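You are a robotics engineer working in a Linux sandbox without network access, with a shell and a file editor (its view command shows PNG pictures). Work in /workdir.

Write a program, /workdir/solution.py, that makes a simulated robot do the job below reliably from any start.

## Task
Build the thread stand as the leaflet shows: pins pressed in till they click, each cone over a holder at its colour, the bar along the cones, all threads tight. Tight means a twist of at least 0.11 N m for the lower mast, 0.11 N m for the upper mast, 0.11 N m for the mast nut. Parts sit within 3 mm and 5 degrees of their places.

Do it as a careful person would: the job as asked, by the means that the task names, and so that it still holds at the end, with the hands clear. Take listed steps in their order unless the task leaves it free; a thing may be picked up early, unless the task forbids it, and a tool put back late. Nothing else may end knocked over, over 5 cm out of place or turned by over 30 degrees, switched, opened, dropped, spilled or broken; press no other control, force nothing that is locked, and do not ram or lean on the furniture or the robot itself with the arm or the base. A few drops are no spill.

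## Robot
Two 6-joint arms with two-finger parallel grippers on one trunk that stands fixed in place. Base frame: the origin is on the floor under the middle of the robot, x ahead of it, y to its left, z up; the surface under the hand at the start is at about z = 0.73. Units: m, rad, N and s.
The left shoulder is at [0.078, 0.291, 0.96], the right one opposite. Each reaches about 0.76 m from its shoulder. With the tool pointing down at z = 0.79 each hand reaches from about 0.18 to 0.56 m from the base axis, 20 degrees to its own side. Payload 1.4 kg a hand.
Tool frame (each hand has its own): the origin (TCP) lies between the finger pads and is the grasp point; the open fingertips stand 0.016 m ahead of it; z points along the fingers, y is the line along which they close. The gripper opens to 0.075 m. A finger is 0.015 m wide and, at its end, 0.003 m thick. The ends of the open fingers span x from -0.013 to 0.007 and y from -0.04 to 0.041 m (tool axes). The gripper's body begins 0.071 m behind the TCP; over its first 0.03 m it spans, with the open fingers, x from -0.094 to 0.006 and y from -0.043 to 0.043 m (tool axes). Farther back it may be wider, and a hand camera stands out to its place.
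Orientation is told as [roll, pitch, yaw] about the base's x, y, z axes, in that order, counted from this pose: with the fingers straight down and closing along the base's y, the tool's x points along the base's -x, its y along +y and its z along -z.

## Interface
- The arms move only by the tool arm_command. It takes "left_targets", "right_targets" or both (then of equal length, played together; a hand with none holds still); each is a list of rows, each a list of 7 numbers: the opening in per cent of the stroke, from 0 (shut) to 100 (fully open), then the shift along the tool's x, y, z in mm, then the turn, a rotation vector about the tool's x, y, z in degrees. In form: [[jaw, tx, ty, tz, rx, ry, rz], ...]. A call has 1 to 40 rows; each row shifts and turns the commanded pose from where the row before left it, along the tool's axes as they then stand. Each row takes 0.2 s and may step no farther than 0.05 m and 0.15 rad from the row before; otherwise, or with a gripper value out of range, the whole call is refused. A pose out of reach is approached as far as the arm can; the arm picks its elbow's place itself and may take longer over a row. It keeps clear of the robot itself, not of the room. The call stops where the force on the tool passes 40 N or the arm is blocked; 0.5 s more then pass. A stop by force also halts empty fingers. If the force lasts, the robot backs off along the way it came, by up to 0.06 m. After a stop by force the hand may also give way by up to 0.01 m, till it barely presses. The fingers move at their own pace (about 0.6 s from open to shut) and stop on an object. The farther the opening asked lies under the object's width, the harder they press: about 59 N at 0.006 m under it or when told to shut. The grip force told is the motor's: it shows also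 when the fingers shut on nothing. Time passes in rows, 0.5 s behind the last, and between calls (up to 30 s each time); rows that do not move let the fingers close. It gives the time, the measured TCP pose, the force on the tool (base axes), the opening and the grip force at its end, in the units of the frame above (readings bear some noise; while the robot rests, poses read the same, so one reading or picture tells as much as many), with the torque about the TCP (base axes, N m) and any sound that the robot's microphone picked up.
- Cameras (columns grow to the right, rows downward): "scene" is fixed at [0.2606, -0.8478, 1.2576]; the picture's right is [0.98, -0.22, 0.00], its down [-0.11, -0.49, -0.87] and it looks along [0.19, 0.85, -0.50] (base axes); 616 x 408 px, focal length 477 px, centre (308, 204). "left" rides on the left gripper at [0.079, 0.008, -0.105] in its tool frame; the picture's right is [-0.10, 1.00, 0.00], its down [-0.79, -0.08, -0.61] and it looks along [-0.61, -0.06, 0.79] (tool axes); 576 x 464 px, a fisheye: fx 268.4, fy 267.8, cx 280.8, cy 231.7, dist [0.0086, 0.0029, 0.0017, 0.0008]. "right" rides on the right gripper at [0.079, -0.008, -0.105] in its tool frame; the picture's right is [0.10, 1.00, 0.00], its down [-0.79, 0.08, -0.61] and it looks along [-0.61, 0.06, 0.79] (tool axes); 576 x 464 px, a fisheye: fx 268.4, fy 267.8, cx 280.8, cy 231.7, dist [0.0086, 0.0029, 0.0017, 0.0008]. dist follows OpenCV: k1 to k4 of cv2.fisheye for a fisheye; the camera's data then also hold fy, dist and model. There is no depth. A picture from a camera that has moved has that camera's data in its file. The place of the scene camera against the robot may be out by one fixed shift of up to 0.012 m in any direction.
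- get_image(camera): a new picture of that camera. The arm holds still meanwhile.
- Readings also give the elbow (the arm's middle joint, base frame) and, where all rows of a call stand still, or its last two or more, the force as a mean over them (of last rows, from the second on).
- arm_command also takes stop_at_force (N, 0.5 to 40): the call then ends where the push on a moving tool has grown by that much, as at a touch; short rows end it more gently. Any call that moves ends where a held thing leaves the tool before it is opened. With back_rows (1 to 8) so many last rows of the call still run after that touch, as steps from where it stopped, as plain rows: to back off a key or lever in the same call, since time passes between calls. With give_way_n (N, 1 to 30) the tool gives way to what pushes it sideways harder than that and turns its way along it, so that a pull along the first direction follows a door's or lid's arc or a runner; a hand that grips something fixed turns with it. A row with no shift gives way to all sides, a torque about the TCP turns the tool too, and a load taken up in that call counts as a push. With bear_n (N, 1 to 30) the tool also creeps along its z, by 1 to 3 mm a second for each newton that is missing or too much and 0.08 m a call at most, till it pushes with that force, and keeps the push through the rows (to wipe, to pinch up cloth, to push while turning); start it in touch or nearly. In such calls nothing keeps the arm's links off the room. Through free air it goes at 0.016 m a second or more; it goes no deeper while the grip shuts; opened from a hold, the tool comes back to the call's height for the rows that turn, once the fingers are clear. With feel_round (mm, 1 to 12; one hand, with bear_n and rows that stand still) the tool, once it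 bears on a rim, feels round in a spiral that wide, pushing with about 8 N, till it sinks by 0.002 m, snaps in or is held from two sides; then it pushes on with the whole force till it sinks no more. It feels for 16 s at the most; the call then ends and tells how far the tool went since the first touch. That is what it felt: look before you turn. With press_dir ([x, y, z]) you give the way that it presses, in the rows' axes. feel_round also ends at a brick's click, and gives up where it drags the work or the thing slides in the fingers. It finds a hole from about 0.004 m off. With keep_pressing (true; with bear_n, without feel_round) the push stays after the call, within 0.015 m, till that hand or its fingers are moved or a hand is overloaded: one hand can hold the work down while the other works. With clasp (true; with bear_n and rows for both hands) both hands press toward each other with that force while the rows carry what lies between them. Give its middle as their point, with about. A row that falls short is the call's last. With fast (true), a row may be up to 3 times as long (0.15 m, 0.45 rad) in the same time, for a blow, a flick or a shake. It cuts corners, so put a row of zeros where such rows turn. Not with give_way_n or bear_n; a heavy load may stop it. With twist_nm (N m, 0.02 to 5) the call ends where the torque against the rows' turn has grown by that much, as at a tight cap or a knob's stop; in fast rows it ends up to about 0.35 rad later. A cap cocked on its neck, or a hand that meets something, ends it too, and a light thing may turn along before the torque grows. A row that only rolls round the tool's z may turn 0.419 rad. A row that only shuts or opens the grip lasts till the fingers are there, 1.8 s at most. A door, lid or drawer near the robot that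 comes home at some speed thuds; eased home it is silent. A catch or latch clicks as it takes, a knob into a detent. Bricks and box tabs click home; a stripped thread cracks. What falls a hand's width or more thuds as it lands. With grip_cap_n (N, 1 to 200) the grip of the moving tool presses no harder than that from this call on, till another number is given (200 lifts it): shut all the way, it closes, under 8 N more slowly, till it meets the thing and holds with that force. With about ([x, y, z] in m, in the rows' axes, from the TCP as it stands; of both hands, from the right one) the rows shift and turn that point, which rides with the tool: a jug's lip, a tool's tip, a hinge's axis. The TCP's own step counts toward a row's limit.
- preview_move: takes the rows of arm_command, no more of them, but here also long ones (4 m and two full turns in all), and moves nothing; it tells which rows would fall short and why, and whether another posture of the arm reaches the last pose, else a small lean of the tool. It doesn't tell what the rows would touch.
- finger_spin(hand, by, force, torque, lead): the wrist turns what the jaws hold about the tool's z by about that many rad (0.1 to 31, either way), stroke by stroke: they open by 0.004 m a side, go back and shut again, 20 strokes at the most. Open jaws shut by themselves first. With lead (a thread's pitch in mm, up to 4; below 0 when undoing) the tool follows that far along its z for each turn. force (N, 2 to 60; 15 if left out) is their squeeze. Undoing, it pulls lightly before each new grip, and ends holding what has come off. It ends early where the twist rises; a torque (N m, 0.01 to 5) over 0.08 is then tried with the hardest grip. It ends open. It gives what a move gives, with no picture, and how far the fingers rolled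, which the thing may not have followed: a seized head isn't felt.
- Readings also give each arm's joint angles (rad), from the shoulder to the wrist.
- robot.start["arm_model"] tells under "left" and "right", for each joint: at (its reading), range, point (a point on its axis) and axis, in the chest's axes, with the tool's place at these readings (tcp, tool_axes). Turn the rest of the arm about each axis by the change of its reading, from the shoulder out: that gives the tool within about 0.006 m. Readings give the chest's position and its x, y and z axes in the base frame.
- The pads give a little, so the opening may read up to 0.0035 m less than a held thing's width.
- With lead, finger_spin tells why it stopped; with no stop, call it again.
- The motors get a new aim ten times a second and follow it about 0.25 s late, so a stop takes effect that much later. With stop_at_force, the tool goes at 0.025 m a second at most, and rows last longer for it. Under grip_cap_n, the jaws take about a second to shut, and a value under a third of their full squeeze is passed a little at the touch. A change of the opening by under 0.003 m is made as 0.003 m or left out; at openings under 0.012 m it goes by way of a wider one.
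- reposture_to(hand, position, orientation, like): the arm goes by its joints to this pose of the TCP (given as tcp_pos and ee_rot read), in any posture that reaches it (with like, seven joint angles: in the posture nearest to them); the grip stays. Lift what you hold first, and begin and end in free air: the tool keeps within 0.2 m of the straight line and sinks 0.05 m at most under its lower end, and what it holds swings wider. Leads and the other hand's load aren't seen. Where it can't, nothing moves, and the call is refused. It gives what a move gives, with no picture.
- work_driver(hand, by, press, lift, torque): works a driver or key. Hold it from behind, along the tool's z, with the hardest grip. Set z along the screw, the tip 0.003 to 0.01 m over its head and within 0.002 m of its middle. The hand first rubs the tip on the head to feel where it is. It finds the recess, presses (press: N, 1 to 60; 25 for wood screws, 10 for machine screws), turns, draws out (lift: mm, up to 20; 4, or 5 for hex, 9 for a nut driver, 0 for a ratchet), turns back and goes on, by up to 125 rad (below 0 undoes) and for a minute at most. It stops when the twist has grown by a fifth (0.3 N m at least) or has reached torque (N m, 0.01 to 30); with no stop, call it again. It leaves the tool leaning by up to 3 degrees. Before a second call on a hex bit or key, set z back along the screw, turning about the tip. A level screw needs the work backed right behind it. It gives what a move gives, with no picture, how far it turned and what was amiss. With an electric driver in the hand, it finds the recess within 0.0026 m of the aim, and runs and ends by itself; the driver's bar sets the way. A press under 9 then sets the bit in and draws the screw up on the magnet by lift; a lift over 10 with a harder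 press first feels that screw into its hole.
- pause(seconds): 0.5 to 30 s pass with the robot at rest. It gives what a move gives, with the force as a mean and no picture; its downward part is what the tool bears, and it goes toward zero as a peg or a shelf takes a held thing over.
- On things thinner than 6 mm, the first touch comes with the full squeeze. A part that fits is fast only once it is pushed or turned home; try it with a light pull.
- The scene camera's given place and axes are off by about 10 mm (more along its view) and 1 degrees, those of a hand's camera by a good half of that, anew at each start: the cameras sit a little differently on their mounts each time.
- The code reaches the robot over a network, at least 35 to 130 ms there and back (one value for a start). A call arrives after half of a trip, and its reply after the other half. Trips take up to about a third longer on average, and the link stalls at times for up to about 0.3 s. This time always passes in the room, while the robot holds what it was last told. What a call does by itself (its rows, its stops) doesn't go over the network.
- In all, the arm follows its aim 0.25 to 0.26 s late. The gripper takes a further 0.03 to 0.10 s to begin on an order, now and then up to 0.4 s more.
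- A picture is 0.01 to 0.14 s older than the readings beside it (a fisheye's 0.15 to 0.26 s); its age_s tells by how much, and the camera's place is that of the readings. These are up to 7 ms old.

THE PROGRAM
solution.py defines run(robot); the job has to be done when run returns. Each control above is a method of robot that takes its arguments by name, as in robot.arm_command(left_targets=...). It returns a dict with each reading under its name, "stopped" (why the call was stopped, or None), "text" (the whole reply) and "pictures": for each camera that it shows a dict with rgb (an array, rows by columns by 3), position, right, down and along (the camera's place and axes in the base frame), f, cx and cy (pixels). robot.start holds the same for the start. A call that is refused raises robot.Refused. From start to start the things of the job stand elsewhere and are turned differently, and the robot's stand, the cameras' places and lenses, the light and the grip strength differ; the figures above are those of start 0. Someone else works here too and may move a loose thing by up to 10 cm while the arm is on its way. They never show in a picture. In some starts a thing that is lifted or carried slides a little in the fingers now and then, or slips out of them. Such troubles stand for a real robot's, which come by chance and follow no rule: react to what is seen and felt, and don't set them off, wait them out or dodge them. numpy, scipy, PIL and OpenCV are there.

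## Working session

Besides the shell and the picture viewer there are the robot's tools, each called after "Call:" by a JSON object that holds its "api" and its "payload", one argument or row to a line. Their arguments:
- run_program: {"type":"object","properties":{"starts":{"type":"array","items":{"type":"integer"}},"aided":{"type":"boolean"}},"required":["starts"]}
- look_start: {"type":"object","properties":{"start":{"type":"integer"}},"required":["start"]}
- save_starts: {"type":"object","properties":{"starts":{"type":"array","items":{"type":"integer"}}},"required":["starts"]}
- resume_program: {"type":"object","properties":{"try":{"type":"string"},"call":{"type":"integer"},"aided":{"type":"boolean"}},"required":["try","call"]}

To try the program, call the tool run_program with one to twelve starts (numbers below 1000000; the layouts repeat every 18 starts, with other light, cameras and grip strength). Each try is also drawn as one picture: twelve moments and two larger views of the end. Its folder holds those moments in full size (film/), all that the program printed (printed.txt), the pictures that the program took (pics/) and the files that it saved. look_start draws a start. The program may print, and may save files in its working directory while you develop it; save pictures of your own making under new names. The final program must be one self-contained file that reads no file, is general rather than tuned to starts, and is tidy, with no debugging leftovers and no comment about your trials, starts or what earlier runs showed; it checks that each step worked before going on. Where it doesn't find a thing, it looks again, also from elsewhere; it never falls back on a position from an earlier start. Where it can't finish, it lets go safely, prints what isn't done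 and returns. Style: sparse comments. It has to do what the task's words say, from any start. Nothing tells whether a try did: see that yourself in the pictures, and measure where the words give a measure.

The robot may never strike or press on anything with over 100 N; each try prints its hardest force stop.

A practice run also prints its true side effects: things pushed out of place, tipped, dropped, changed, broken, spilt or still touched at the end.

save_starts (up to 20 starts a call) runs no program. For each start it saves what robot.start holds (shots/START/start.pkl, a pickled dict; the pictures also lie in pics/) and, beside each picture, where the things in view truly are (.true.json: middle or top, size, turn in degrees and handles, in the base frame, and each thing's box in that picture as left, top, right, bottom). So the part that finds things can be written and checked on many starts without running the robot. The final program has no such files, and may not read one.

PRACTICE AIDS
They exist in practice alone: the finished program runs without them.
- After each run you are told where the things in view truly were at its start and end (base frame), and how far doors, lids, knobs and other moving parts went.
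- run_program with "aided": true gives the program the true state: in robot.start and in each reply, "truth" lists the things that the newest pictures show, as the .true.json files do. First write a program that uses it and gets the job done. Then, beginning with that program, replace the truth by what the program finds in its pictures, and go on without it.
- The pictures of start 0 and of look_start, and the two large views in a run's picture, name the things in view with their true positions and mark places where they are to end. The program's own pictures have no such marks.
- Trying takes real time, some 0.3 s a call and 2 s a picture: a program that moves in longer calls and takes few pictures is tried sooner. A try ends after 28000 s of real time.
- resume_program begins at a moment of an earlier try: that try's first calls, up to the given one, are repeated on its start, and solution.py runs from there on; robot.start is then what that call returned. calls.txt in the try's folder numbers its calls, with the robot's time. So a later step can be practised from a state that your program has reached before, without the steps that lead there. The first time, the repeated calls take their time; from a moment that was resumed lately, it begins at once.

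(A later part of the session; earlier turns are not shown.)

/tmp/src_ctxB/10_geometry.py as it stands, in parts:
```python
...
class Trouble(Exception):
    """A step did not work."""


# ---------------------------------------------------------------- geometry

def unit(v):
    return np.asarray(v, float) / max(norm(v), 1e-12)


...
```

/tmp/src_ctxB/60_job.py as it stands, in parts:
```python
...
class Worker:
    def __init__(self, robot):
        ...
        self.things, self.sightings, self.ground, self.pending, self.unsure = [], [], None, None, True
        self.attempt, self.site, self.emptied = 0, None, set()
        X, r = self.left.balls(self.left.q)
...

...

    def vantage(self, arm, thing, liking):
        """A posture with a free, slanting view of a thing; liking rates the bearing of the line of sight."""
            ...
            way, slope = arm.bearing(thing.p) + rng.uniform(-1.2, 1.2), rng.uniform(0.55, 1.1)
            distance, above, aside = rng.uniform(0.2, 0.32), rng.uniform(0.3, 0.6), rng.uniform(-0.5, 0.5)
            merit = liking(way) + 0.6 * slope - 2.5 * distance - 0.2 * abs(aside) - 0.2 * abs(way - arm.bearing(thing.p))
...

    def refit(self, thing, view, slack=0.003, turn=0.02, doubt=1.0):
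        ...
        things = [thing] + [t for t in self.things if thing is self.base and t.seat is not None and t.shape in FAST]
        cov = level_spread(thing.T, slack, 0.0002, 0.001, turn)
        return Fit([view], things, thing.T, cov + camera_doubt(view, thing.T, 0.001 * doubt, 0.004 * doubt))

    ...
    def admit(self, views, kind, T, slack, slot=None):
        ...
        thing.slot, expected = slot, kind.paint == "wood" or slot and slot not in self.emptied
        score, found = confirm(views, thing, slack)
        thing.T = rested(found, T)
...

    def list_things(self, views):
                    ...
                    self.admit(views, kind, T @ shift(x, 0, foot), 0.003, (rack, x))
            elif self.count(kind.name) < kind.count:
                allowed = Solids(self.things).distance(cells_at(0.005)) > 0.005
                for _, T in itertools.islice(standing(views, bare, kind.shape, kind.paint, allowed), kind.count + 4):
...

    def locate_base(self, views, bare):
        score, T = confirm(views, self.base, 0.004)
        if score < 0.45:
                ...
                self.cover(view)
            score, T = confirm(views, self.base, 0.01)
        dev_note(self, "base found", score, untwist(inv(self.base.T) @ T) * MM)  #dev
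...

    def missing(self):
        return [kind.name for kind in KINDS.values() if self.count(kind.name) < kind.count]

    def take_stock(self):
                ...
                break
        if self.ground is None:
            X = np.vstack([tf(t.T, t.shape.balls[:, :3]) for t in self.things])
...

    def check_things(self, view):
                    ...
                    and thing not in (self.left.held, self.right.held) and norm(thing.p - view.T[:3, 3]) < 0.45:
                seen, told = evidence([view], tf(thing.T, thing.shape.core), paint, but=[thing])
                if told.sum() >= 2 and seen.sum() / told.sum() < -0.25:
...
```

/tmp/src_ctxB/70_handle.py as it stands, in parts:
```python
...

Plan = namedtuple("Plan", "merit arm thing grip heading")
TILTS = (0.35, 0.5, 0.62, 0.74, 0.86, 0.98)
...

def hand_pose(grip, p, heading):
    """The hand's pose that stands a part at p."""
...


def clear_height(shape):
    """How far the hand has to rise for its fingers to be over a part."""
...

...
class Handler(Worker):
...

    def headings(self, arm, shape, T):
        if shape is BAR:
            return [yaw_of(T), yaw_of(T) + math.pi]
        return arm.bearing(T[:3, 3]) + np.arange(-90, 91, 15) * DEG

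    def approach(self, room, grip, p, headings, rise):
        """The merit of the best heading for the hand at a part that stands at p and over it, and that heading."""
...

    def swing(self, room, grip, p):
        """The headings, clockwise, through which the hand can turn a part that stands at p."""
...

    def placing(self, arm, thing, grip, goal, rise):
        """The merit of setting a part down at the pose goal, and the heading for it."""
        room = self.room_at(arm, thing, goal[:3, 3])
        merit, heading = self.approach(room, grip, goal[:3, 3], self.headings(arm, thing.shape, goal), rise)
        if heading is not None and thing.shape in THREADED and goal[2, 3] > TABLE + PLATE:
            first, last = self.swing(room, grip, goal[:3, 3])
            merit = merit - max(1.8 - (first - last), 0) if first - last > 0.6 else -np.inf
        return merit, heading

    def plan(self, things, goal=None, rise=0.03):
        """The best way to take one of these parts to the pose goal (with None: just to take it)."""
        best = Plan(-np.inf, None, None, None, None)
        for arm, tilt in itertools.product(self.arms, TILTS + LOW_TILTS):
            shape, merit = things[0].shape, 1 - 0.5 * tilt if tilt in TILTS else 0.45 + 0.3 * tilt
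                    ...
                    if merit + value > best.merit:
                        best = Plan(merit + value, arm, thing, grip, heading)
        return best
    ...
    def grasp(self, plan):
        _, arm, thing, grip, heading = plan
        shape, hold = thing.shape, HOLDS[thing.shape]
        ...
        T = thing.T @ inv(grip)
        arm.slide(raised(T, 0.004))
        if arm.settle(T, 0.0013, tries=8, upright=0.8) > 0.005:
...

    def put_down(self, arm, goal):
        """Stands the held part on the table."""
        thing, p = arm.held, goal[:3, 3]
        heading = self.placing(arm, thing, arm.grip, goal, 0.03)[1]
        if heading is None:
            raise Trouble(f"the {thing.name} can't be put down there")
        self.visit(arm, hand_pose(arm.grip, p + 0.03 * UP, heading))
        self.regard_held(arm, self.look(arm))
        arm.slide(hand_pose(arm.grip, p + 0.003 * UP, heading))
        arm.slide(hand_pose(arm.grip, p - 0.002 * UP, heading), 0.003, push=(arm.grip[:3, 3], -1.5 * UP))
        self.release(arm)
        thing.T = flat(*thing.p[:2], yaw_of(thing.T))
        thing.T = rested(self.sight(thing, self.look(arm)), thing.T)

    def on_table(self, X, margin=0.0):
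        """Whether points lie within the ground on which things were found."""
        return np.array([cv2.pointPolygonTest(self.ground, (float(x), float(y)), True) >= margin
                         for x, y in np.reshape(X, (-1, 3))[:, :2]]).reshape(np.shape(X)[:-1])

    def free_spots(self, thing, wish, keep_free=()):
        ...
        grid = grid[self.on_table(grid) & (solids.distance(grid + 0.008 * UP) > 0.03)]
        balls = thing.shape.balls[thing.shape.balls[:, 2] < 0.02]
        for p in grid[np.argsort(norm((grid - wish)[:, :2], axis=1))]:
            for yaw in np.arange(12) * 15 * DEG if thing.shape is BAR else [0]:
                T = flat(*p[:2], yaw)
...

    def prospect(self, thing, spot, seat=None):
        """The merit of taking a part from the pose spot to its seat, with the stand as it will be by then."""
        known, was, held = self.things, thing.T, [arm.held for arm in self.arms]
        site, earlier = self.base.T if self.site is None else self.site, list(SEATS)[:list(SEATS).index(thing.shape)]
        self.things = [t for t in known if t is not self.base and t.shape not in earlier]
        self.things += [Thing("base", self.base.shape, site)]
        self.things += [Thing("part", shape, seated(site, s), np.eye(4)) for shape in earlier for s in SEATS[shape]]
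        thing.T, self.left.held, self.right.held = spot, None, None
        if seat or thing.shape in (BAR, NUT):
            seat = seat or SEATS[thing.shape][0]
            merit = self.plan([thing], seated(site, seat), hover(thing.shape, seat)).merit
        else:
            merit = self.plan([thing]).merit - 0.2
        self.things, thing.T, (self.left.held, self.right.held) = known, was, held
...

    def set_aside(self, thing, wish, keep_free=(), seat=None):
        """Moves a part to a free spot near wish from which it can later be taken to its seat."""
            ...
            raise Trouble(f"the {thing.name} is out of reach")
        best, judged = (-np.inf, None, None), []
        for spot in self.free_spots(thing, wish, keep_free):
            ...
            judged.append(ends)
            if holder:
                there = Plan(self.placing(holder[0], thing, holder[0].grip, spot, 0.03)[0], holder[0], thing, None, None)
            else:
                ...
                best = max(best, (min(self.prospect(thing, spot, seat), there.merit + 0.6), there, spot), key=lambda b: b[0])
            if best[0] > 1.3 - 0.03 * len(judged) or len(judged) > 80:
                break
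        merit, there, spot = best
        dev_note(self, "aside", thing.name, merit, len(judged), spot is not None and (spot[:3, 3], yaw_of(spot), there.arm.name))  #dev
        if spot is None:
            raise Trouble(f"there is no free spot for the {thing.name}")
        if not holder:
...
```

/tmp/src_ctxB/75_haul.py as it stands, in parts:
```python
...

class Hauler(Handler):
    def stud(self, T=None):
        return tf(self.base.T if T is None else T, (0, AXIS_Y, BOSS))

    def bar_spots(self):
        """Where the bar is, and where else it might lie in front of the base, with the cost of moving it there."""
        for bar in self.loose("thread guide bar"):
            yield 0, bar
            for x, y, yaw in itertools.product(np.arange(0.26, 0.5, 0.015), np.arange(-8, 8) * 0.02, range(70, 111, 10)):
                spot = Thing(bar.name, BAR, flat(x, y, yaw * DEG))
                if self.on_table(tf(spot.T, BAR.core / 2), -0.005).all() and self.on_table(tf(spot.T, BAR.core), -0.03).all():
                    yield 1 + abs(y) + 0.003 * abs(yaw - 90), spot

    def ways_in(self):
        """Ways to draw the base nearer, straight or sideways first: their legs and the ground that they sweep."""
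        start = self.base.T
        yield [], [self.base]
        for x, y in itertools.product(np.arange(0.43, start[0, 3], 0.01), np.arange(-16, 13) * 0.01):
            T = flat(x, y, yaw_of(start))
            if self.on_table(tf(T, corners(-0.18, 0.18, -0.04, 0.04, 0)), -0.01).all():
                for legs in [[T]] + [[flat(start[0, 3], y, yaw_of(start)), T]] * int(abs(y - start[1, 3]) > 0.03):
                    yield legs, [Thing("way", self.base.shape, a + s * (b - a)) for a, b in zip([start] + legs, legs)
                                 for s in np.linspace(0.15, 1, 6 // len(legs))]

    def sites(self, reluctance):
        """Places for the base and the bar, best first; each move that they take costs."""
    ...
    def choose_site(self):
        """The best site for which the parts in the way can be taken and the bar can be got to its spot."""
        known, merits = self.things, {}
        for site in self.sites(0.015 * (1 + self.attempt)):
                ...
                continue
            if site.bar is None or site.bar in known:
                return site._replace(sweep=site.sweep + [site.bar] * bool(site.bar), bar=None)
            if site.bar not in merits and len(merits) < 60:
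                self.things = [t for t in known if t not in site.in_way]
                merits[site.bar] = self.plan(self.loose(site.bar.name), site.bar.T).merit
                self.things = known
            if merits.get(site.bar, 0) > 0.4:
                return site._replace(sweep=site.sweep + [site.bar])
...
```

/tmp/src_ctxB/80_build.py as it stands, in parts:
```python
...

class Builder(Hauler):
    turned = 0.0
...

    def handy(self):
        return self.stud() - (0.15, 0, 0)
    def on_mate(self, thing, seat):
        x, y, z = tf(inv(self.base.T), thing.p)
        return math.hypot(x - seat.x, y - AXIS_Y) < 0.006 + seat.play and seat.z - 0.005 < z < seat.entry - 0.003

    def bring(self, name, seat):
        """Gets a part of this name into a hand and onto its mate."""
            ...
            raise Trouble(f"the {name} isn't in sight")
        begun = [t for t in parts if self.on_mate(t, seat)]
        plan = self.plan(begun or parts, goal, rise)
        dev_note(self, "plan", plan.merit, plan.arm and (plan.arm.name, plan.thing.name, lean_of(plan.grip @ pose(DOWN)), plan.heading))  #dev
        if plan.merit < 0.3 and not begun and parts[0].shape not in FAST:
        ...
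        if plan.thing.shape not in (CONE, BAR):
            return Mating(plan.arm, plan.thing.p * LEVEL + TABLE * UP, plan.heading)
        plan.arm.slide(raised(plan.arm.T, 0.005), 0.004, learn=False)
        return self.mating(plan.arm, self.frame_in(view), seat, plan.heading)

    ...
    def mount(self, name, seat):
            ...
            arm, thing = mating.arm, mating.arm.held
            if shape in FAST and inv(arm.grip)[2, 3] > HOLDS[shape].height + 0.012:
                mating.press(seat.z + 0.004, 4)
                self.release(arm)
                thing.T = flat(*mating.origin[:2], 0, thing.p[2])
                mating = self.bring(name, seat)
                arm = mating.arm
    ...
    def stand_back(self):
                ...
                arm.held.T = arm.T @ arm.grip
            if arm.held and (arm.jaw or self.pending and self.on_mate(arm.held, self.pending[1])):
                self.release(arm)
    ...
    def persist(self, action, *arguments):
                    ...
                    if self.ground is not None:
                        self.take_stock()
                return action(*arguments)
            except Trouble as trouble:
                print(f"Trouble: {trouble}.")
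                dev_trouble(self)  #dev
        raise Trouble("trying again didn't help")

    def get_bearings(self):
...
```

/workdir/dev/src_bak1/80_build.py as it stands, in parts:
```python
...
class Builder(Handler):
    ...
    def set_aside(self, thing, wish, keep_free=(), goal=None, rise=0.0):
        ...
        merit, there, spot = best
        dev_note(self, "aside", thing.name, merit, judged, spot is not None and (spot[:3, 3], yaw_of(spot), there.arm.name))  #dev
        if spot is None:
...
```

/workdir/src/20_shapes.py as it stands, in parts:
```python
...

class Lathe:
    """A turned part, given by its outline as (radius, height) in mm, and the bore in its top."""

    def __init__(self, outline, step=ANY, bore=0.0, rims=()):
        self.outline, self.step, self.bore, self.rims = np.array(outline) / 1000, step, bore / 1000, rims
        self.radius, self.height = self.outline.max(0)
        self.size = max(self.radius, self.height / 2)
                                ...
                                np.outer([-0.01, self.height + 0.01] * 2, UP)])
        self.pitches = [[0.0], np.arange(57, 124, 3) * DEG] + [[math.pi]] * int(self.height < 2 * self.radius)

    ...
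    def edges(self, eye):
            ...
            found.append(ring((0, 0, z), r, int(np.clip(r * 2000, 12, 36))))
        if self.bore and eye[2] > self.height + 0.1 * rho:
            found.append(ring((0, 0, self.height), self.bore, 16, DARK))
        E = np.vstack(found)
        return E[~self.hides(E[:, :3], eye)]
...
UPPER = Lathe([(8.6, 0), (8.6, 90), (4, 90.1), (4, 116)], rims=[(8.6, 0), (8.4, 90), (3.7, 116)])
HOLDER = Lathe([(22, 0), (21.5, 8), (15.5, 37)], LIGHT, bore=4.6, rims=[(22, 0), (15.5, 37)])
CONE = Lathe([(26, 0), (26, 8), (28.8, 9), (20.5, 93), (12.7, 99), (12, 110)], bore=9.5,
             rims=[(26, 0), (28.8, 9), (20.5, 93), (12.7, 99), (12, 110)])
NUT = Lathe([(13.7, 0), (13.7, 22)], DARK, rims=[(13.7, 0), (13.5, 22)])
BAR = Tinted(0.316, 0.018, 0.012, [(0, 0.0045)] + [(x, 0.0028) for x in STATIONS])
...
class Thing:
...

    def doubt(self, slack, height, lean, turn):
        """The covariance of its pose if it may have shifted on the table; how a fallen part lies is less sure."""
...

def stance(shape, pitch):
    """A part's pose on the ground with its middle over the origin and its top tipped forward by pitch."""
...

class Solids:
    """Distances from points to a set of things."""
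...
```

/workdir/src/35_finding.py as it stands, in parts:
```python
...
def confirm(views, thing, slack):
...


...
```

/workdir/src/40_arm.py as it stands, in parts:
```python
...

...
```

```bash
cd /workdir && grep -v "slot\|base found" /tmp/b.txt | cut -c1-200 | awk '/^    e/{n++; if(n<=4)print; next} /time/{next} {n=0; print}'
```

```text
    spool pin 0.57 [425. 362. 736.] 9999;    cone hold 0.77 [ 426. -401.  730.] 9999;
132 missing ['black thread cone', 'thread guide bar', 'lower mast', 'upper mast', 'spool pin', 'cone holder', 'mast nut']
black thread cone true [([0.454, -0.122, 0.804], 0)]
    e 0.65 v 0.51 [ 455.6 -122.3  794. ] tilt 0 err 10 
    e 0.66 v 0.38 [ 453.9  -121.66  794.57] tilt 0 err 9 
    e 0.65 v 0.15 [ 453.4  -122.24  794.75] tilt 0 err 9 
    e 0.24 v 0.36 [404.87 560.89 755.61] tilt 96 err 686 
thread guide bar true [([0.421, -0.004, 0.758], 90)]
    e 0.88 v 0.82 [422.1   -3.52 757.68] tilt 0 err 1 EDGE
    e 0.88 v 0.76 [422.03  -3.48 757.51] tilt 0 err 1 EDGE
    e 0.73 v 0.44 [411.6  -55.   757.38] tilt 0 err 52 EDGE
    e 0.71 v 0.43 [432.2   47.14 758.41] tilt 1 err 52 EDGE
lower mast true [([0.595, 0.294, 0.751], 78)]
    e 0.82 v 0.66 [599.43 293.14 748.01] tilt 99 err 6 
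    e 0.90 v 0.38 [598.38 292.39 752.14] tilt 102 err 4 
    e 0.86 v 0.40 [599.64 292.15 751.41] tilt 78 err 5 
    e 0.77 v 0.63 [605.43 290.76 749.01] tilt 80 err 12 
upper mast true [([0.547, 0.173, 0.788], 0)]
    e 0.65 v 0.47 [548.3  173.32 776.07] tilt 0 err 12 
    e 0.64 v 0.49 [ 750.51 -198.52  738.13] tilt 90 err 426 
    e 0.63 v 0.48 [ 759.98 -137.2   738.26] tilt 90 err 379 
    e 0.61 v 0.46 [ 763.94 -113.67  737.97] tilt 90 err 363 
spool pin true [([0.424, 0.362, 0.776], 0), ([0.425, 0.318, 0.776], 0), ([0.487, 0.283, 0.734], 90), ([0.449, 0.05, 0.753], 90)]
    e 0.65 v 0.67 [486.55 282.87 734.16] tilt 90 err 0 
    e 0.61 v 0.67 [486.55 282.8  734.16] tilt 90 err 0 
    e 0.44 v 0.44 [440.68 107.54 771.48] tilt 90 err 61 
    e 0.42 v 0.44 [438.12  94.78 771.3 ] tilt 90 err 49 
cone holder true [([0.364, 0.368, 0.749], 180), ([0.429, -0.176, 0.767], 0), ([0.368, 0.101, 0.749], 99), ([0.425, -0.399, 0.748], 0)]
    e 0.83 v 0.49 [363.19 368.6  750.41] tilt 180 err 2 
    e 0.77 v 0.67 [ 429.71 -176.87  765.2 ] tilt 0 err 2 
    e 0.77 v 0.50 [ 426.19 -400.82  746.29] tilt 0 err 3 
    e 0.68 v 0.71 [369.34  99.5  749.45] tilt 102 err 2 
mast nut true []
    e 0.76 v 0.75 [ 459.48 -118.26  867.65] tilt 180 err 9000 
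    e 0.75 v 0.75 [ 458.95 -118.25  869.06] tilt 0 err 9000 
    e 0.47 v 0.85 [ 457.08 -120.06  871.28] tilt 90 err 9000 
    e 0.46 v 0.85 [ 457.08 -120.12  871.42] tilt 90 err 9000 
    spool pin 0.78 [441. 476. 736.] 9999;    cone hold 0.80 [315. 292. 730.] 9999;    cone hold 0.81 [255. 371. 730.] 9999;    cone hold 0.78 [300. 124. 730.] 9999;    mast nut 0.83 [321.  65. 730.] 9
142 missing ['blue thread cone', 'red thread cone', 'lower mast', 'upper mast', 'spool pin', 'cone holder']
blue thread cone true [([0.299, -0.124, 0.754], 96)]
    e 0.76 v 0.47 [ 306.25 -121.17  755.01] tilt 97 err 8 
    e 0.76 v 0.29 [ 306.14 -121.11  755.16] tilt 97 err 8 
    e 0.36 v 0.44 [ 294.77 -120.79  755.59] tilt 95 err 6 
    e 0.35 v 0.26 [ 294.33 -120.87  755.56] tilt 96 err 6 
red thread cone true [([0.52, -0.247, 0.754], 96)]
    e 0.78 v 0.40 [ 513.37 -241.04  755.53] tilt 96 err 9 
    e 0.43 v 0.26 [ 506.22 -235.84  763.69] tilt 82 err 20 
    e 0.35 v 0.33 [ 517.18 -242.66  754.66] tilt 96 err 5 
    e 0.33 v 0.24 [ 520.88 -252.42  755.52] tilt 96 err 5 
lower mast true [([0.526, 0.389, 0.791], 0)]
    e 0.87 v 0.62 [528.3  389.27 784.36] tilt 0 err 7 
    e 0.71 v 0.32 [390.39  82.82 739.21] tilt 90 err 339 
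    e 0.53 v 0.38 [716.26  52.41 738.52] tilt 90 err 390 
    e 0.53 v 0.37 [711.08   0.59 738.69] tilt 91 err 433 
upper mast true [([0.535, 0.135, 0.788], 0)]
    e 0.80 v 0.51 [535.22 136.89 775.65] tilt 0 err 12 
    e 0.69 v 0.52 [383.46  94.88 750.49] tilt 90 err 162 
    e 0.68 v 0.54 [685.75   5.   738.46] tilt 90 err 205 
    e 0.68 v 0.51 [691.59  70.51 738.66] tilt 90 err 176 
spool pin true [([0.439, 0.475, 0.776], 0), ([0.439, 0.431, 0.776], 0), ([0.498, 0.228, 0.747], 69), ([0.544, 0.249, 0.734], 90)]
    e 0.72 v 0.52 [406.7  188.63 746.22] tilt 72 err 100 
    e 0.67 v 0.56 [398.74 126.21 749.53] tilt 96 err 143 
    e 0.66 v 0.56 [398.61 121.99 749.29] tilt 84 err 146 
    e 0.60 v 0.62 [ 398.73 -135.61  752.5 ] tilt 90 err 377 
cone holder true [([0.329, 0.351, 0.749], 180), ([0.254, 0.369, 0.748], 0), ([0.315, 0.291, 0.748], 0), ([0.301, 0.123, 0.748], 0)]
    e 0.81 v 0.60 [255.51 371.51 746.05] tilt 0 err 3 
    e 0.80 v 0.60 [315.61 292.69 746.16] tilt 0 err 3 
    e 0.78 v 0.55 [300.39 124.28 746.19] tilt 0 err 2 
    e 0.72 v 0.49 [329.41 352.36 750.  ] tilt 180 err 2 
mast nut true [([0.323, 0.064, 0.741], 0)]
    e 0.83 v 0.63 [321.48  65.51 741.25] tilt 0 err 2 
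    e 0.82 v 0.63 [321.4   65.77 741.63] tilt 180 err 3 
    e 0.84 v 0.48 [321.83  65.48 741.19] tilt 0 err 2 
    e 0.82 v 0.48 [321.41  65.73 741.57] tilt 180 err 3 
```

```bash
cd /workdir && ls runs/038_start138/pics | head -8; ls runs/038_start138/pics | wc -l; cat runs/038_start138/pics/$(ls runs/038_start138/pics | grep json | sed -n 30p); for s in 138 142 132 141; do grep MARK runs/038_start$s/out.txt; done; grep get_image runs/038_start138/log.txt | cut -c1-40 | tr '\n' ' ' | sed "s/get_image {'camera': //g"
```

```text
000_left.json
000_left.png
000_right.json
000_right.png
000_scene.json
000_scene.png
006_left.json
006_left.png
166
{"position": [0.2725, -0.3393, 1.1054], "right": [-0.0813, 0.9941, -0.0714], "down": [0.3985, 0.0981, 0.9119], "along": [0.9136, 0.0458, -0.4042], "f": 268.4, "cx": 280.8, "cy": 231.7, "fy": 267.8, "dist": [0.0086, 0.0029, 0.0017, 0.0008], "model": "fisheye", "age_s": 0.161}MARK drawn t=0 checkpoint drawn call 82 real 111 cpu 35
MARK end t=0 checkpoint end call 254 real 226 cpu 42
MARK drawn t=0 checkpoint drawn call 114 real 134 cpu 42
MARK end t=0 checkpoint end call 259 real 233 cpu 47
MARK drawn t=0 checkpoint drawn call 180 real 180 cpu 44
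MARK end t=0 checkpoint end call 350 real 302 cpu 49
MARK drawn t=0 checkpoint drawn call 190 real 185 cpu 46
MARK end t=0 checkpoint end call 365 real 309 cpu 52
#5 'left'}  #7 'left'}  #9 'left'}  #11 'left'}  #14 'right'}  #16 'right'}  #18 'right'}  #20 'right'}  #23 'left'}  #25 'left'}  #27 'left'}  #29 'left'}  #31 'left'}  #33 'left'}  #36 'right'}  #38 'right'}  #40 'right'}  #42 'right'}  #44 'right'}  #46 'right'}  #49 'left'}  #51 'left'}  #53 'left'}  #55 'left'}  #58 'right'}  #60 'right'}  #62 'right'}  #64 'right'}  #67 'left'}  #69 'left'}  #71 'left'}  #73 'left'}  #76 'right'}  #78 'right'}  #80 'right'}  #82 'right'}  #85 'left'}  #93 'scene'}  #96 'left'}  #104 'scene'}  #107 'left'}  #118 'scene'}  #121 'left'}  #129 'scene'}  #133 'right'}  #140 'scene'}  #144 'right'}  #153 'scene'}  #157 'right'}  #164 'scene'}  #168 'left'}  #176 'scene'}  #180 'right'}  #189 'scene'}  #193 'left'}  #200 'scene'}  #203 'left'}  #205 'left'}  #207 'left'}  #209 'left'}  #212 'right'}  #214 'right'}  #216 'right'}  #218 'right'}  #221 'left'}  #223 'left'}  #225 'left'}  #227 'left'}  #230 'right'}  #232 'right'}  #234 'right'}  #236 'right'}  #239 'left'}  #241 'left'}  #243 'left'}  #245 'left'}  #248 'right'}  #250 'right'}  #252 'right'}  #254 'right'}  
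```

```bash
cd /workdir && python3 - <<'E'
exec(open('dev/ed.py').read())
S='src/20_shapes.py'
sub(S,'''    """A turned part, given by its outline as (radius, height) in mm, and the bore in its top."""

    def __init__(self, outline, step=ANY, bore=0.0, rims=()):
        self.outline, self.step, self.bore, self.rims = np.array(outline) / 1000, step, bore / 1000, rims
''','''    """A turned part, given by its outline as (radius, height) in mm, and the bores in its foot and its top."""

    def __init__(self, outline, step=ANY, bores=(0, 0), rims=()):
        self.outline, self.step, self.bores, self.rims = np.array(outline) / 1000, step, np.array(bores) / 1000, rims
''')
sub(S,'''        if self.bore and eye[2] > self.height + 0.1 * rho:
            found.append(ring((0, 0, self.height), self.bore, 16, DARK))
''','''        for r, z, side in zip(self.bores, (0, self.height), (-1, 1)):
            if r and side * (eye[2] - z) > 0.1 * rho:
                found.append(ring((0, 0, z), r, 16, side * np.array(DARK)))
''')
sub(S,'bore=4.6,','bores=(4.6, 4.6),'); sub(S,'bore=9.5,','bores=(0, 9.5),')
sub(S,'DARK, rims=[(13.7, 0)','DARK, bores=(4, 0), rims=[(13.7, 0)')
sub(S,'''def stance(shape, pitch):''','''def attitude(thing):
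    """The heading towards which a part is tipped, and by how much."""
    if isinstance(thing.shape, Lathe):
        return math.atan2(thing.T[1, 2], thing.T[0, 2]), lean_of(thing.T)
    return yaw_of(thing.T), -math.asin(thing.T[2, 0])


def stance(shape, pitch):''')
sub(S,'''        self.pitches = [[0.0]''','''        self.lying = math.pi / 2 + min(np.arange(0, 0.3, 0.005), key=lambda a: tf(stance(self, math.pi / 2 + a), self.middle)[2])
        self.pitches = [[0.0]''')
# stance has to be known before the shapes are made
s=open(S).read(); i=s.index('def stance(shape'); j=s.index('class Solids'); st=s[i:j]; s=s[:i]+s[j:]; s=s.replace('class Lathe:',st+'class Lathe:'); open(S,'w').write(s)

F='src/35_finding.py'
sub(F,'''Gives the mean score and the pose."""''','''Gives the mean score, the pose and the merit."""''')
sub(F,"        return 0.0, thing.T\n","        return 0.0, thing.T, -np.inf\n")
sub(F,'''    return float(np.mean([Fit([v], [thing], T, cov + camera_doubt(v, T, 0.001, 0.002), False).score for v in best])), T
''','''    fits = [Fit([v], [thing], T, cov + camera_doubt(v, T, 0.001, 0.002), False) for v in best]
    return float(np.mean([fit.score for fit in fits])), T, float(np.mean([fit.merit for fit in fits]))
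''')
A='src/40_arm.py'
sub(A,"        self.held, self.grip = None, None\n","        self.held, self.grip, self.dropped = None, None, set()\n")
sub(A,"                name, self.held = self.held.name, None\n","                name, self.held = self.held.name, None\n                self.dropped.add(name)\n")

J='src/60_job.py'
sub(J,"self.attempt, self.site, self.emptied = 0, None, set()","self.attempt, self.site, self.emptied, self.earlier = 0, None, set(), []")
sub(J,"def vantage(self, arm, thing, liking):","def vantage(self, arm, thing, liking, nearest=0.2):")
sub(J,"rng.uniform(0.2, 0.32), rng","rng.uniform(nearest, nearest + 0.12), rng")
sub(J,"        cov = level_spread(thing.T, slack, 0.0002, 0.001, turn)\n","        cov = thing.doubt(slack, 0.0002, 0.001, turn)\n")
sub(J,"score, found = confirm(views, thing, slack)","score, found, _ = confirm(views, thing, slack)")
sub(J,"score, T = confirm(views, self.base, 0.004)","score, T, _ = confirm(views, self.base, 0.004)")
sub(J,"score, T = confirm(views, self.base, 0.01)","score, T, _ = confirm(views, self.base, 0.01)")
sub(J,"            elif self.count(kind.name) < kind.count:\n","            elif self.count(kind.name) < kind.count and not (kind.shape is NUT and self.dropped(kind.name)):\n")
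between(J,"    def missing(self):","        if self.ground is None:",'''    def dropped(self, name):
        return name in self.left.dropped | self.right.dropped

    def missing(self):
        return [kind.name for kind in KINDS.values() if self.count(kind.name) < kind.count]

    def guesses(self, views, kind):
        """What may be a missing part, however it came to rest, best first; what showed earlier on counts against it."""
        seen = volume(views, kind.paint, self.base) - np.maximum(volume(self.earlier, kind.paint, self.base), 0)
        top, found = relief(self.things), []
        known = np.float32(np.maximum(bare_table(views), top > 0) * (CELLS[..., 0] < self.bounds.far + 0.03))
        for shape in [kind.shape] + [EDGEWISE] * (kind.shape is BAR):
            for vote, T in resting(seen, top, known, shape):
                thing = Thing(kind.name, shape, T)
                thing.under = [self.base] * int(thing.middle[2] > TABLE + PLATE)
                score, thing.T, _ = confirm(views, thing, 0.007)
                found.append((score + 0.5 * vote - max(confirm(self.earlier, thing, 0.001)[0] - 0.35, 0), thing))
        found.sort(key=lambda guess: -guess[0])
        for value, thing in found[:6]: dev_note(self, "guess", thing.name, value, thing.middle * 1000, lean_of(thing.T) / DEG)  #dev
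        return [thing for value, thing in found if value > 0.35]

    def look_closely(self, thing):
        views, known = [], self.things
        self.things = known + [thing]
        try:
            for aside in (-0.8, 0.8):
                for arm in sorted((a for a in self.arms if not a.held), key=lambda a: a.span(thing.p)):
                    self.rest(self.other(arm))
                    arm.jaw, wish = STROKE, arm.bearing(thing.p) + aside
                    q = self.vantage(arm, thing, lambda way: 0.5 * math.cos(way - wish), 0.15)
                    if q is not None:
                        self.go(arm, q)
                        views.append(self.look(arm))
                        break
        finally:
            self.things = known
        for view in views:
            self.cover(view)
        return views

    def search(self, views, kind):
        """Looks for a part that has fallen, and from near by at how it lies."""
        guesses = self.guesses(views, kind)
        for _ in range(4):
            if not guesses or self.count(kind.name) >= kind.count:
                return
            first = guesses[0]
            rivals = [t for t in guesses if norm(t.middle - first.middle) < 0.012 + 0.3 * first.shape.size]
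            guesses, close = [t for t in guesses if t not in rivals], self.look_closely(first) or views
            rivals = rivals[:5] + [first.reversed(way) for way in (-0.008, 0.008) if kind.shape in THREADED and first.fallen]
            fits = [(*confirm(close, thing, 0.005), thing) for thing in rivals]
            for score, T, merit, thing in fits: dev_note(self, "close", thing.name, score, merit, tf(T, thing.shape.middle) * 1000, T[:3, 2])  #dev
            score, T, _, thing = max(fits, key=lambda fit: fit[2])
            for view in close: dev_fit(self, "close", thing, view, Fit([view], [thing], T, camera_doubt(view, T, 0.001, 0.002), False))  #dev
            if score > 0.45:
                thing.T = T if thing.fallen else flat(*T[:2, 3], yaw_of(T), T[2, 3])
                self.things.append(thing)
                for view in views:
                    self.cover(view)

    def take_stock(self):
        """Looks where everything is, and again from elsewhere while something is missing."""
        views = []
        for offset in (0, 0.07, -0.05):
            views = views[-8:] + self.survey(offset)
            self.list_things(views)
            dev_note(self, "missing", self.missing())  #dev
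            if not self.missing():
                self.earlier = views[-8:]
            for name in self.missing() if offset and self.earlier else ():
                if KINDS[name].shape in HOLDS:
                    self.search(views, KINDS[name])
            if not self.missing():
                break
''')
sub(J,"seen, told = evidence([view], tf(thing.T, thing.shape.core), paint, but=[thing])","seen, told = evidence([view], tf(thing.T, thing.shape.core), paint, but=[thing, *thing.under])")
sub(S,'''    def doubt(self, slack''','''    def reversed(self, way):
        """The part end for end in its place, shifted by way along itself."""
        other = Thing(self.name, self.shape, self.T @ pose(DOWN, (self.shape.height + way) * UP))
        other.under = self.under
        return other

    def doubt(self, slack''')

H='src/70_handle.py'
sub(H,'"merit arm thing grip heading")','"merit arm thing grip T")\nNO_PLAN = Plan(-np.inf, None, None, None, None)')
between(H,"    def approach(self","    def swing(",'''    def reach(self, room, T, rise):
        """The merit of the hand's pose T and of the way down to it."""
        arm = room.arm
        ends = [arm.solve(raised(T, dz), 0.07) for dz in (rise, 0.008, 0)]
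        if any(q is None for q in ends):
            return -np.inf
        gaps = room.clearance([*np.linspace(ends[0], ends[1], int(rise / 0.02) + 2), ends[2]])
        if min(gaps[:-1].min() - 0.004, gaps[-1]) <= (-0.005 if arm.held else 0):
            return -np.inf
        return 1 - max(1 - gaps[:-1].min() / 0.014, 0) - max(0.9 - ends[0][2], 0)

    def approach(self, room, grip, p, headings, rise):
        """The merit of the best heading for the hand at a part that stands at p and over it, and that heading."""
        best, bearing = (-np.inf, None), room.arm.bearing(p)
        for heading in sorted(headings, key=lambda h: abs(wrap(h - bearing))):
            cost = 0.15 * abs(wrap(heading - bearing))
            if 1 - cost < best[0]:
                break
            merit = self.reach(room, hand_pose(grip, p, heading), rise) - cost
            if merit > best[0]:
                best = (merit, heading)
        return best

''')
between(H,"    def placing(self","    def plan(self",'''    def placing(self, arm, thing, grip, goal, rise):
        """The merit of setting a part down at the pose goal, and the heading for it."""
        p, headings = goal[:3, 3], self.headings(arm, thing.shape, goal)
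        room = self.room_at(arm, thing, p)
        if p[2] < TABLE + 0.003:
            return self.approach(room, grip @ inv(setting(thing, grip)), p, headings, rise)
        merit, heading = self.approach(room, grip, p, headings, rise)
        if heading is not None and thing.shape in THREADED and not thing.fallen:
            first, last = self.swing(room, grip, p)
            merit = merit - max(1.8 - (first - last), 0) if first - last > 0.6 else -np.inf
        return merit, heading

''')
sub(H,"        best = Plan(-np.inf, None, None, None, None)\n","        best = NO_PLAN\n")
sub(H,"best = Plan(merit + value, arm, thing, grip, heading)","best = Plan(merit + value, arm, thing, grip, flat(*thing.p[:2], heading, thing.p[2]))")
sub(H,"        if shape is BAR:\n            return [yaw_of","        if isinstance(shape, Tinted):\n            return [yaw_of")
sub(H,"def clear_height(shape):",'''def setting(thing, grip):
    """How a part is let go to stand: one that had fallen may lean so far that it still comes down on its foot."""
    shape = thing.shape
    if shape is EDGEWISE:
        return pose(rotv([0.9, 0, 0]), (0, 0.008, 0.009))
    if not thing.fallen or shape in (BAR, *FAST):
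        return np.eye(4)
    tilt, limit = tilt_of(grip), 0.42 * math.atan2(shape.outline[0, 0], shape.middle[2])
    return stance(shape, np.clip(tilt - np.clip(tilt, -0.2, 0.75), -limit, limit))


def clear_height(shape):''')
sub(H,"def hand_pose(grip",'''def tilt_of(grip):
    return math.atan2(grip[2, 0], -grip[2, 2])


def hand_pose(grip''')
between(H,"        _, arm, thing, grip, heading = plan","        arm.slide(raised(T, 0.004))",'''        _, arm, thing, grip, T = plan
        shape, hold = thing.shape, HOLDS[thing.shape]
        arm.jaw = hold.gape
        self.visit(arm, raised(T @ inv(grip), clear_height(shape)))
        view = self.look(arm)
        self.check_things(view)
        T = self.sight(thing, view) @ inv(thing.T) @ T
        thing.T = T if thing.fallen else flat(*T[:2, 3], yaw_of(T), T[2, 3])
        T = thing.T @ inv(grip)
''')
between(H,"    def put_down(self","    def on_table(",'''    def put_down(self, arm, goal):
        """Stands the held part on the table, or lays it there if goal is a lying pose."""
        thing, lying = arm.held, lean_of(goal) > 1
        if not lying:
            heading = self.placing(arm, thing, arm.grip, goal, 0.03)[1]
            if heading is None:
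                raise Trouble(f"the {thing.name} can't be put down there")
            goal = flat(*goal[:2, 3], heading) @ setting(thing, arm.grip)
        self.visit(arm, raised(goal, 0.03) @ inv(arm.grip))
        self.regard_held(arm, self.look(arm))
        arm.slide(raised(goal, 0.003) @ inv(arm.grip))
        arm.slide(raised(goal, -0.002) @ inv(arm.grip), 0.003, push=(tf(arm.grip, thing.shape.middle), -1.5 * UP))
        self.release(arm)
        thing.shape, thing.fallen, thing.under = KINDS[thing.name].shape, lying, []
        thing.T = rested(thing.T, goal) if lying else flat(*thing.p[:2], yaw_of(thing.T))
        thing.T = rested(self.sight(thing, self.look(arm)), thing.T)

''')
sub(H,"for yaw in np.arange(12) * 15 * DEG if thing.shape is BAR else [0]:","for yaw in np.arange(12) * 15 * DEG if isinstance(thing.shape, Tinted) else [0]:")
sub(H,'''        site, earlier = self.base.T if self.site is None else self.site, list(SEATS)[:list(SEATS).index(thing.shape)]
        self.things = [t for t in known if t is not self.base and t.shape not in earlier]
''','''        site, earlier = self.base.T if self.site is None else self.site, list(SEATS)[:list(SEATS).index(part.shape)]
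        self.things = [t for t in known if t not in (self.base, thing) and t.shape not in earlier]
''')
sub(H,"        known, was, held = self.things, thing.T, [arm.held for arm in self.arms]\n","        known, held, part = self.things, [arm.held for arm in self.arms], Thing(thing.name, KINDS[thing.name].shape, spot)\n")
between(H,"        thing.T, self.left.held, self.right.held = spot","        return merit\n",'''        self.left.held = self.right.held = None
        if seat or part.shape in (BAR, NUT):
            seat = seat or SEATS[part.shape][0]
            merit = self.plan([part], seated(site, seat), hover(part.shape, seat)).merit
        else:
            merit = self.plan([part]).merit - 0.2
        self.things, (self.left.held, self.right.held) = known, held
''')
B='src/80_build.py'
sub(B,"lean_of(plan.grip @ pose(DOWN)), plan.heading))","tilt_of(plan.grip), yaw_of(plan.T)))")
sub(B,"TABLE * UP, plan.heading)","TABLE * UP, yaw_of(plan.T))")
sub(B,"self.frame_in(view), seat, plan.heading)","self.frame_in(view), seat, yaw_of(plan.T))")
sub(B,'''        begun = [t for t in parts if self.on_mate(t, seat)]
''','''        begun, fallen = [t for t in parts if self.on_mate(t, seat)], [t for t in parts if t.fallen]
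        if fallen and not begun:
            self.turned = 0.0
            return self.offer(self.take_up(fallen[0], seat), seat)
''')
sub(B,"        return math.hypot(x - seat.x, y - AXIS_Y) < 0.006 + seat.play and seat.z - 0.005 < z < seat.entry - 0.003",
"        return math.hypot(x - seat.x, y - AXIS_Y) < 0.006 + seat.play and seat.z - 0.005 < z < seat.entry - 0.003 \\\n            and lean_of(thing.T) < 0.3")
sub(B,"if shape in FAST and inv(arm.grip)[2, 3] > HOLDS[shape].height + 0.012:","if thing.fallen or shape in FAST and inv(arm.grip)[2, 3] > HOLDS[shape].height + 0.012:")
sub(B,"                thing.T = flat(*mating.origin[:2], 0, thing.p[2])\n","                thing.T, thing.fallen, thing.under = flat(*mating.origin[:2], 0, thing.p[2]), False, []\n")
sub(B,"                        self.take_stock()\n                return","                        self.take_stock()\n                        self.tidy()\n                return")
sub(B,"class Builder(Hauler):","class Builder(Hauler, Retriever):")
E
cat > src/72_fallen.py <<'E'


# ---------------------------------------------------------------- parts that have fallen

class Retriever(Handler):
    def takes(self, thing, tilts, skews=(0, -0.25, 0.25, -0.5, 0.5)):
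        """The ways to take a fallen part, by the tool's tilt. Shutting, the fingers turn one that lies askew to them."""
        shape, hold = thing.shape, HOLDS[thing.shape]
        way, pitch = attitude(thing)
        pivot = tf(thing.T, (0, 0, hold.height))
        ground = TABLE + 0.001 + tf(thing.T, shape.skin)[:, 2].min() - TABLE if pitch > 2.8 else None
        for arm in self.arms:
            if arm.held or arm.span(thing.p) > 0.76:
                continue
            room, fingers = self.room(arm, alone=True, width=hold.gape), hand_balls(hold.gape, arm.cal.mount)[:14]
            if pitch > 2.8:
                ways = [(heading, math.pi, 0) for heading in self.headings(arm, shape, thing.T)]
            else:
                ways = [(way + turn, sign * pitch, askew) for turn, sign in ((0, 1), (math.pi, -1))
                        for askew in (skews if isinstance(shape, Lathe) else (0,))]
            for (heading, lean, askew), tilt in itertools.product(ways, tilts):
                R, aside = rotv([0, 0, heading + askew]) @ rotv([0, lean, 0]), abs(wrap(heading + askew - arm.bearing(pivot)))
                if aside > 2:
                    continue
                T = pose(R, pivot - hold.height * R[:, 2])
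                hand = T @ inv(nominal_grip(shape, tilt + lean))
                hand = raised(hand, max(self.floor_under(T, shape) - (tf(hand, fingers[:, :3])[:, 2] - fingers[:, 3]).min(), 0))
                merit = self.reach(room, hand, clear_height(shape)) - 0.15 * aside - 0.6 * abs(askew)
                if merit > -np.inf:
                    yield Plan(merit - 0.4 * abs(tilt - 0.2), arm, thing, inv(hand) @ T, T)
E
echo
```

```text
(no output)
```

```bash
cd /workdir && cat > src/72_fallen.py <<'E'


# ---------------------------------------------------------------- parts that have fallen

class Retriever(Handler):
    def takes(self, thing, skews=(0, -0.25, 0.25, -0.5, 0.5)):
        """The ways to take a fallen part. Shutting, the fingers turn one that lies askew to them."""
        shape, hold, (way, pitch) = thing.shape, HOLDS[thing.shape], attitude(thing)
        pivot, round_part, inverted = tf(thing.T, hold.height * UP), isinstance(shape, Lathe), pitch > 2.8
        depth = shape.height - hold.height if inverted else shape.radius_at(hold.height) if round_part else hold.height
        for arm in self.arms:
            if arm.held or arm.span(pivot) > 0.72:
                continue
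            room = self.room(arm, alone=True, width=hold.gape)
            ways = [(heading, math.pi, 0) for heading in self.headings(arm, shape, thing.T)] if inverted else \
                [(way + turn + askew, sign * pitch, askew) for turn, sign in ((0, 1), (math.pi, -1))
                 for askew in (skews if round_part else (0,))]
            for (heading, lean, askew), tilt in itertools.product(ways, np.arange(-0.7, 0.95, 0.1)):
                aside = abs(wrap(heading - arm.bearing(pivot)))
                if aside < 2:
                    R = rotv([0, 0, heading]) @ rotv([0, lean, 0])
                    T = pose(R, pivot - hold.height * R[:, 2])
                    tips = 0.0135 * math.cos(tilt) + 0.003 * math.sin(tilt) + 0.0025
                    hand = raised(T @ inv(nominal_grip(shape, tilt + lean)), max(tips - depth, 0))
                    merit = self.reach(room, raised(hand, 0.003), clear_height(shape)) - 0.15 * aside - 0.6 * abs(askew)
                    if merit > -np.inf:
                        yield Plan(merit - 0.3 * abs(tilt - 0.2), arm, thing, inv(hand) @ T, T)

    def footing(self, arm, thing, grip):
        """The merit of setting upright a part that is held so: a slender one on its mate, any other on the table."""
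        if abs(tilt_of(grip)) > 1.6:
            return -np.inf
        if thing.shape in FAST:
            seat = self.pending[1] if self.pending and self.pending[0] == thing.name else SEATS[thing.shape][0]
            return self.placing(arm, thing, grip, seated(self.base.T, seat), hover(thing.shape, seat))[0]
        best = -np.inf
        for spot in itertools.islice(self.free_spots(thing, arm.kin.foot * (1, 0.7, 0) + (0.33, 0, 0)), 0, 60, 2):
            best = max(best, self.placing(arm, thing, grip, spot, 0.03)[0])
            if best > 0.6:
                break
        return best

    def righting(self, thing, footings, **options):
        """The best way to take a fallen part from which it can be set upright at once."""
        best = NO_PLAN
        for plan in sorted(self.takes(thing, **options), key=lambda plan: -plan.merit):
            key = plan.arm, round(tilt_of(plan.grip), 2)
            if plan.merit + 1 < best.merit:
                break
            if key not in footings:
                footings[key] = self.footing(plan.arm, thing, plan.grip)
            if plan.merit + footings[key] > best.merit:
                best = plan._replace(merit=plan.merit + footings[key])
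        return best

    def lay_down(self, arm):
        """Lays the held part where it can be taken anew and set upright."""
        thing, shape, tilt = arm.held, arm.held.shape, tilt_of(arm.grip)
        rest, others = math.copysign(shape.lying, tilt), [t for t in self.things if t is not thing]
        room, footings = self.room(arm, alone=True, width=HOLDS[shape].gape, load=False), {}
        best = (-np.inf, None)
        for k, spot in enumerate(self.free_spots(thing, arm.kin.foot * (1, 0.7, 0) + (0.3, 0, 0))):
            for heading in arm.bearing(spot[:3, 3]) + np.arange(-90, 91, 30) * DEG:
                laid = Thing(thing.name, shape, flat(*spot[:2, 3], heading) @ stance(shape, rest))
                goal = flat(*spot[:2, 3], heading) @ leaning(shape, tilt, rest, 0.3 * (shape in (HOLDER, NUT)))
                X = tf(laid.T, shape.balls[:, :3])
                if room.solids.distance(X).min() < 0.025 or not self.on_table(X[::8], -0.01).all():
                    continue
                merit = self.reach(room, raised(goal, 0.003) @ inv(arm.grip), 0.03) + 0.6
                if merit > best[0]:
                    with self.supposing(others + [laid]):
                        merit = min(merit, self.righting(laid, footings, skews=(0,)).merit)
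                    best = max(best, (merit, goal), key=lambda option: option[0])
            if best[0] > 1.0 - 0.03 * k or k > 60:
                break
        dev_note(self, "lay", thing.name, best[0], k, best[1] is not None and (best[1][:3, 3], best[1][:3, 2]))  #dev
        if best[1] is None:
            raise Trouble(f"there is no free spot for the {thing.name}")
        self.put_down(arm, best[1])

    def take_up(self, thing):
        """Gets a fallen part into a hand that can set it upright; if it lies ill for that, it is laid elsewhere first."""
        for last in (False, False, True):
            plan = self.righting(thing, {})
            dev_note(self, "righting", thing.name, plan.merit, plan.arm and (plan.arm.name, tilt_of(plan.grip), attitude(Thing("", thing.shape, plan.T))))  #dev
            if plan.merit < 0 and not last and isinstance(thing.shape, Lathe):
                most = thing.shape.lying + 0.3 * (thing.shape in (HOLDER, NUT))
                plain = max((p for p in self.takes(thing) if -most - 0.35 < tilt_of(p.grip) < most + 0.8),
                            key=lambda p: p.merit, default=NO_PLAN)
                dev_note(self, "plain", plain.merit, plain.arm and (plain.arm.name, tilt_of(plain.grip)))  #dev
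                if plain.merit > plan.merit + 0.3:
                    self.pick(plain)
                    self.lay_down(plain.arm)
                    continue
            if plan.arm is None:
                break
            self.pick(plan)
            return plan.arm
        raise Trouble(f"the fallen {thing.name} can't be taken")

    def set_aside(self, thing, wish, keep_free=(), seat=None):
        for arm in self.arms:
            if arm.held is thing and thing.fallen and isinstance(thing.shape, Lathe) \
                    and (thing.shape in FAST or self.footing(arm, thing, arm.grip) == -np.inf):
                return self.lay_down(arm)
        return super().set_aside(thing, wish, keep_free, seat)

    def tidy(self):
        """Stands up what has fallen and takes down what has landed on other things; slender parts wait for their turn."""
        for thing in [t for t in self.things if t.shape in HOLDS and t.shape not in FAST and t.seat is None]:
            held = thing in (self.left.held, self.right.held)
            if thing.fallen and not held:
                self.take_up(thing)
            if thing.fallen or thing.p[2] > TABLE + 0.008 and not held and not self.on_mate(thing):
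                self.set_aside(thing, (thing.p + self.handy()) / 2)
            if thing.fallen:
                raise Trouble(f"the {thing.name} still lies on its side")
E
python3 - <<'E'
exec(open('dev/ed.py').read())
H='src/70_handle.py'; B='src/80_build.py'; J='src/60_job.py'; A='src/40_arm.py'; U='src/75_haul.py'
between(H,"def setting(thing","def clear_height",'''def leaning(shape, tilt, pitch, limit):
    """A stance near the given pitch, leaning by up to limit where that spares the hand a steep tilt."""
    return stance(shape, pitch + np.clip(tilt - pitch - np.clip(tilt - pitch, -0.2, 0.75), -limit, limit))


def setting(thing, grip):
    """How a part is let go to stand: one that had fallen may lean so far that it still comes down on its foot."""
    shape = thing.shape
    if shape is EDGEWISE:
        return pose(rotv([0.9, 0, 0]), (0, 0.008, 0.009))
    if not thing.fallen or shape in (BAR, *FAST):
        return np.eye(4)
    return leaning(shape, tilt_of(grip), 0, 0.42 * math.atan2(shape.outline[0, 0], shape.middle[2]))


''')
sub(H,"    def headings(self",'''    def stud(self, T=None):
        return tf(self.base.T if T is None else T, (0, AXIS_Y, BOSS))

    def handy(self):
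        return self.stud() - (0.15, 0, 0)

    def on_mate(self, thing):
        """Whether this is the part that is being fitted, and it sits on its mate."""
        if not self.pending or thing.name != self.pending[0] or lean_of(thing.T) > 0.3:
            return False
        seat, (x, y, z) = self.pending[1], tf(inv(self.base.T), thing.p)
        return math.hypot(x - seat.x, y - AXIS_Y) < 0.006 + seat.play and seat.z - 0.005 < z < seat.entry - 0.003

    @contextlib.contextmanager
    def supposing(self, things):
        """For planning as if these were the things on the table and both hands were empty."""
        known, held = self.things, (self.left.held, self.right.held)
        self.things, self.left.held, self.right.held = things, None, None
        try:
            yield
        finally:
            self.things, (self.left.held, self.right.held) = known, held

    def headings(self''')
between(B,"    def handy(self)","    def bring(","")
sub(B,"self.on_mate(t, seat)","self.on_mate(t)"); sub(B,"self.pending and self.on_mate(arm.held, self.pending[1])","self.on_mate(arm.held)")
sub(B,"self.take_up(fallen[0], seat)","self.take_up(fallen[0])"); sub(B,"class Builder(Hauler, Retriever):","class Builder(Hauler):")
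sub(U,"class Hauler(Handler):\n    def stud(self, T=None):\n        return tf(self.base.T if T is None else T, (0, AXIS_Y, BOSS))\n\n","class Hauler(Retriever):\n")
sub(U,'''                self.things = [t for t in known if t not in site.in_way]
                merits[site.bar] = self.plan(self.loose(site.bar.name), site.bar.T).merit
                self.things = known
''','''                with self.supposing([t for t in self.things if t not in site.in_way]):
                    merits[site.bar] = self.plan(self.loose(site.bar.name), site.bar.T).merit
''')
sub(U,"known, merits = self.things, {}","merits = {}"); sub(U,"site.bar in known:","site.bar in self.things:")
between(H,"    def prospect(","    def set_aside(",'''    def prospect(self, thing, spot, seat=None):
        """The merit of taking a part from the pose spot to its seat, with the stand as it will be by then."""
        part, site = Thing(thing.name, KINDS[thing.name].shape, spot), self.base.T if self.site is None else self.site
        earlier = list(SEATS)[:list(SEATS).index(part.shape)]
        things = [t for t in self.things if t not in (self.base, thing) and t.shape not in earlier]
        things += [Thing("part", shape, seated(site, s), np.eye(4)) for shape in earlier for s in SEATS[shape]]
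        with self.supposing(things + [Thing("base", self.base.shape, site)]):
            if seat or part.shape in (BAR, NUT):
                seat = seat or SEATS[part.shape][0]
                return self.plan([part], seated(site, seat), hover(part.shape, seat)).merit
            return self.plan([part]).merit - 0.2

''')
between(H,"        balls = thing.shape.balls[thing","    def prospect(",'''        balls, given = thing.shape.balls[thing.shape.balls[:, 2] < 0.02], []
        for p in grid[np.argsort(norm((grid - wish)[:, :2], axis=1))]:
            for yaw in np.arange(12) * 15 * DEG if isinstance(thing.shape, Tinted) else [0]:
                T = flat(*p[:2], yaw)
                X, ends = tf(T, balls[:, :3]), tf(T, np.outer((-1, 1), (thing.shape.radius, 0, 0)))
                if all(norm(ends - other, axis=1).max() >= 0.04 for other in given) \\
                        and (solids.distance(X) - balls[:, 3]).min() > 0.025 and self.on_table(X[::5], -0.02).all():
                    given.append(ends)
                    yield T

''')
between(H,"        best, judged = (-np.inf, None, None), []","            if holder:\n                there",'''        best = (-np.inf, None, None)
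        for judged, spot in enumerate(self.free_spots(thing, wish, keep_free), 1):
''')
sub(H,"0.03 * len(judged) or len(judged) > 80","0.03 * judged or judged > 80"); sub(H,"merit, len(judged), spot","merit, judged, spot")
sub(H,"        thing.T = rested(thing.T, goal) if lying else flat(*thing.p[:2], yaw_of(thing.T))\n",'''        if lying:
            way = attitude(thing)[0]
            thing.T = flat(*thing.middle[:2], way) @ stance(thing.shape, thing.shape.lying)
        else:
            thing.T = flat(*thing.p[:2], yaw_of(thing.T))
            self.dropped.discard(thing.name)
''')
sub(A,"        self.held, self.grip, self.dropped = None, None, set()\n","        self.held, self.grip = None, None\n")
sub(A,'''                self.dropped.add(name)
                raise Trouble(f"the {name} slipped out of the {self.name} hand")''','''                raise Slip(name)''')
sub('src/10_geometry.py','''    """A step did not work."""
''','''    """A step did not work."""


class Slip(Trouble):
    def __init__(self, part):
        super().__init__(f"the {part} slipped out of the fingers")
        self.part = part
''')
between(J,"    def dropped(self","    def missing(","")
sub(J,"not (kind.shape is NUT and self.dropped(kind.name))","(kind.count > 1 or kind.name not in self.dropped)")
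sub(J,"self.attempt, self.site, self.emptied, self.earlier = 0, None, set(), []","self.attempt, self.site, self.emptied, self.dropped, self.earlier = 0, None, set(), set(), []")
sub(J,"thing.under = [self.base] * int(thing.middle[2] > TABLE + PLATE)","thing.under = [self.base] * int(lookup(top, tf(T, shape.inner)[:, :2]).max() > 0)")
sub(B,'''                print(f"Trouble: {trouble}.")
''','''                print(f"Trouble: {trouble}.")
                if isinstance(trouble, Slip):
                    self.dropped.add(trouble.part)
''')
E
python3 dev/build.py aid.py && python3 -c "
exec(open('dev/off.py').read())
for s in (PIN,LOWER,UPPER,HOLDER,CONE,NUT): print(s.lying/DEG,s.middle)
for t in (-.5,1.2,2.8): print(tilt_of(nominal_grip(CONE,t)))
"
```

```text
90.0 [0.   0.   0.04]
90.0 [0.   0.   0.05]
90.0 [0.   0.   0.05]
101.74563480018188 [0.   0.   0.02]
95.72957795130823 [0.   0.   0.05]
90.0 [0.   0.   0.01]
-0.5
1.2
2.8
```

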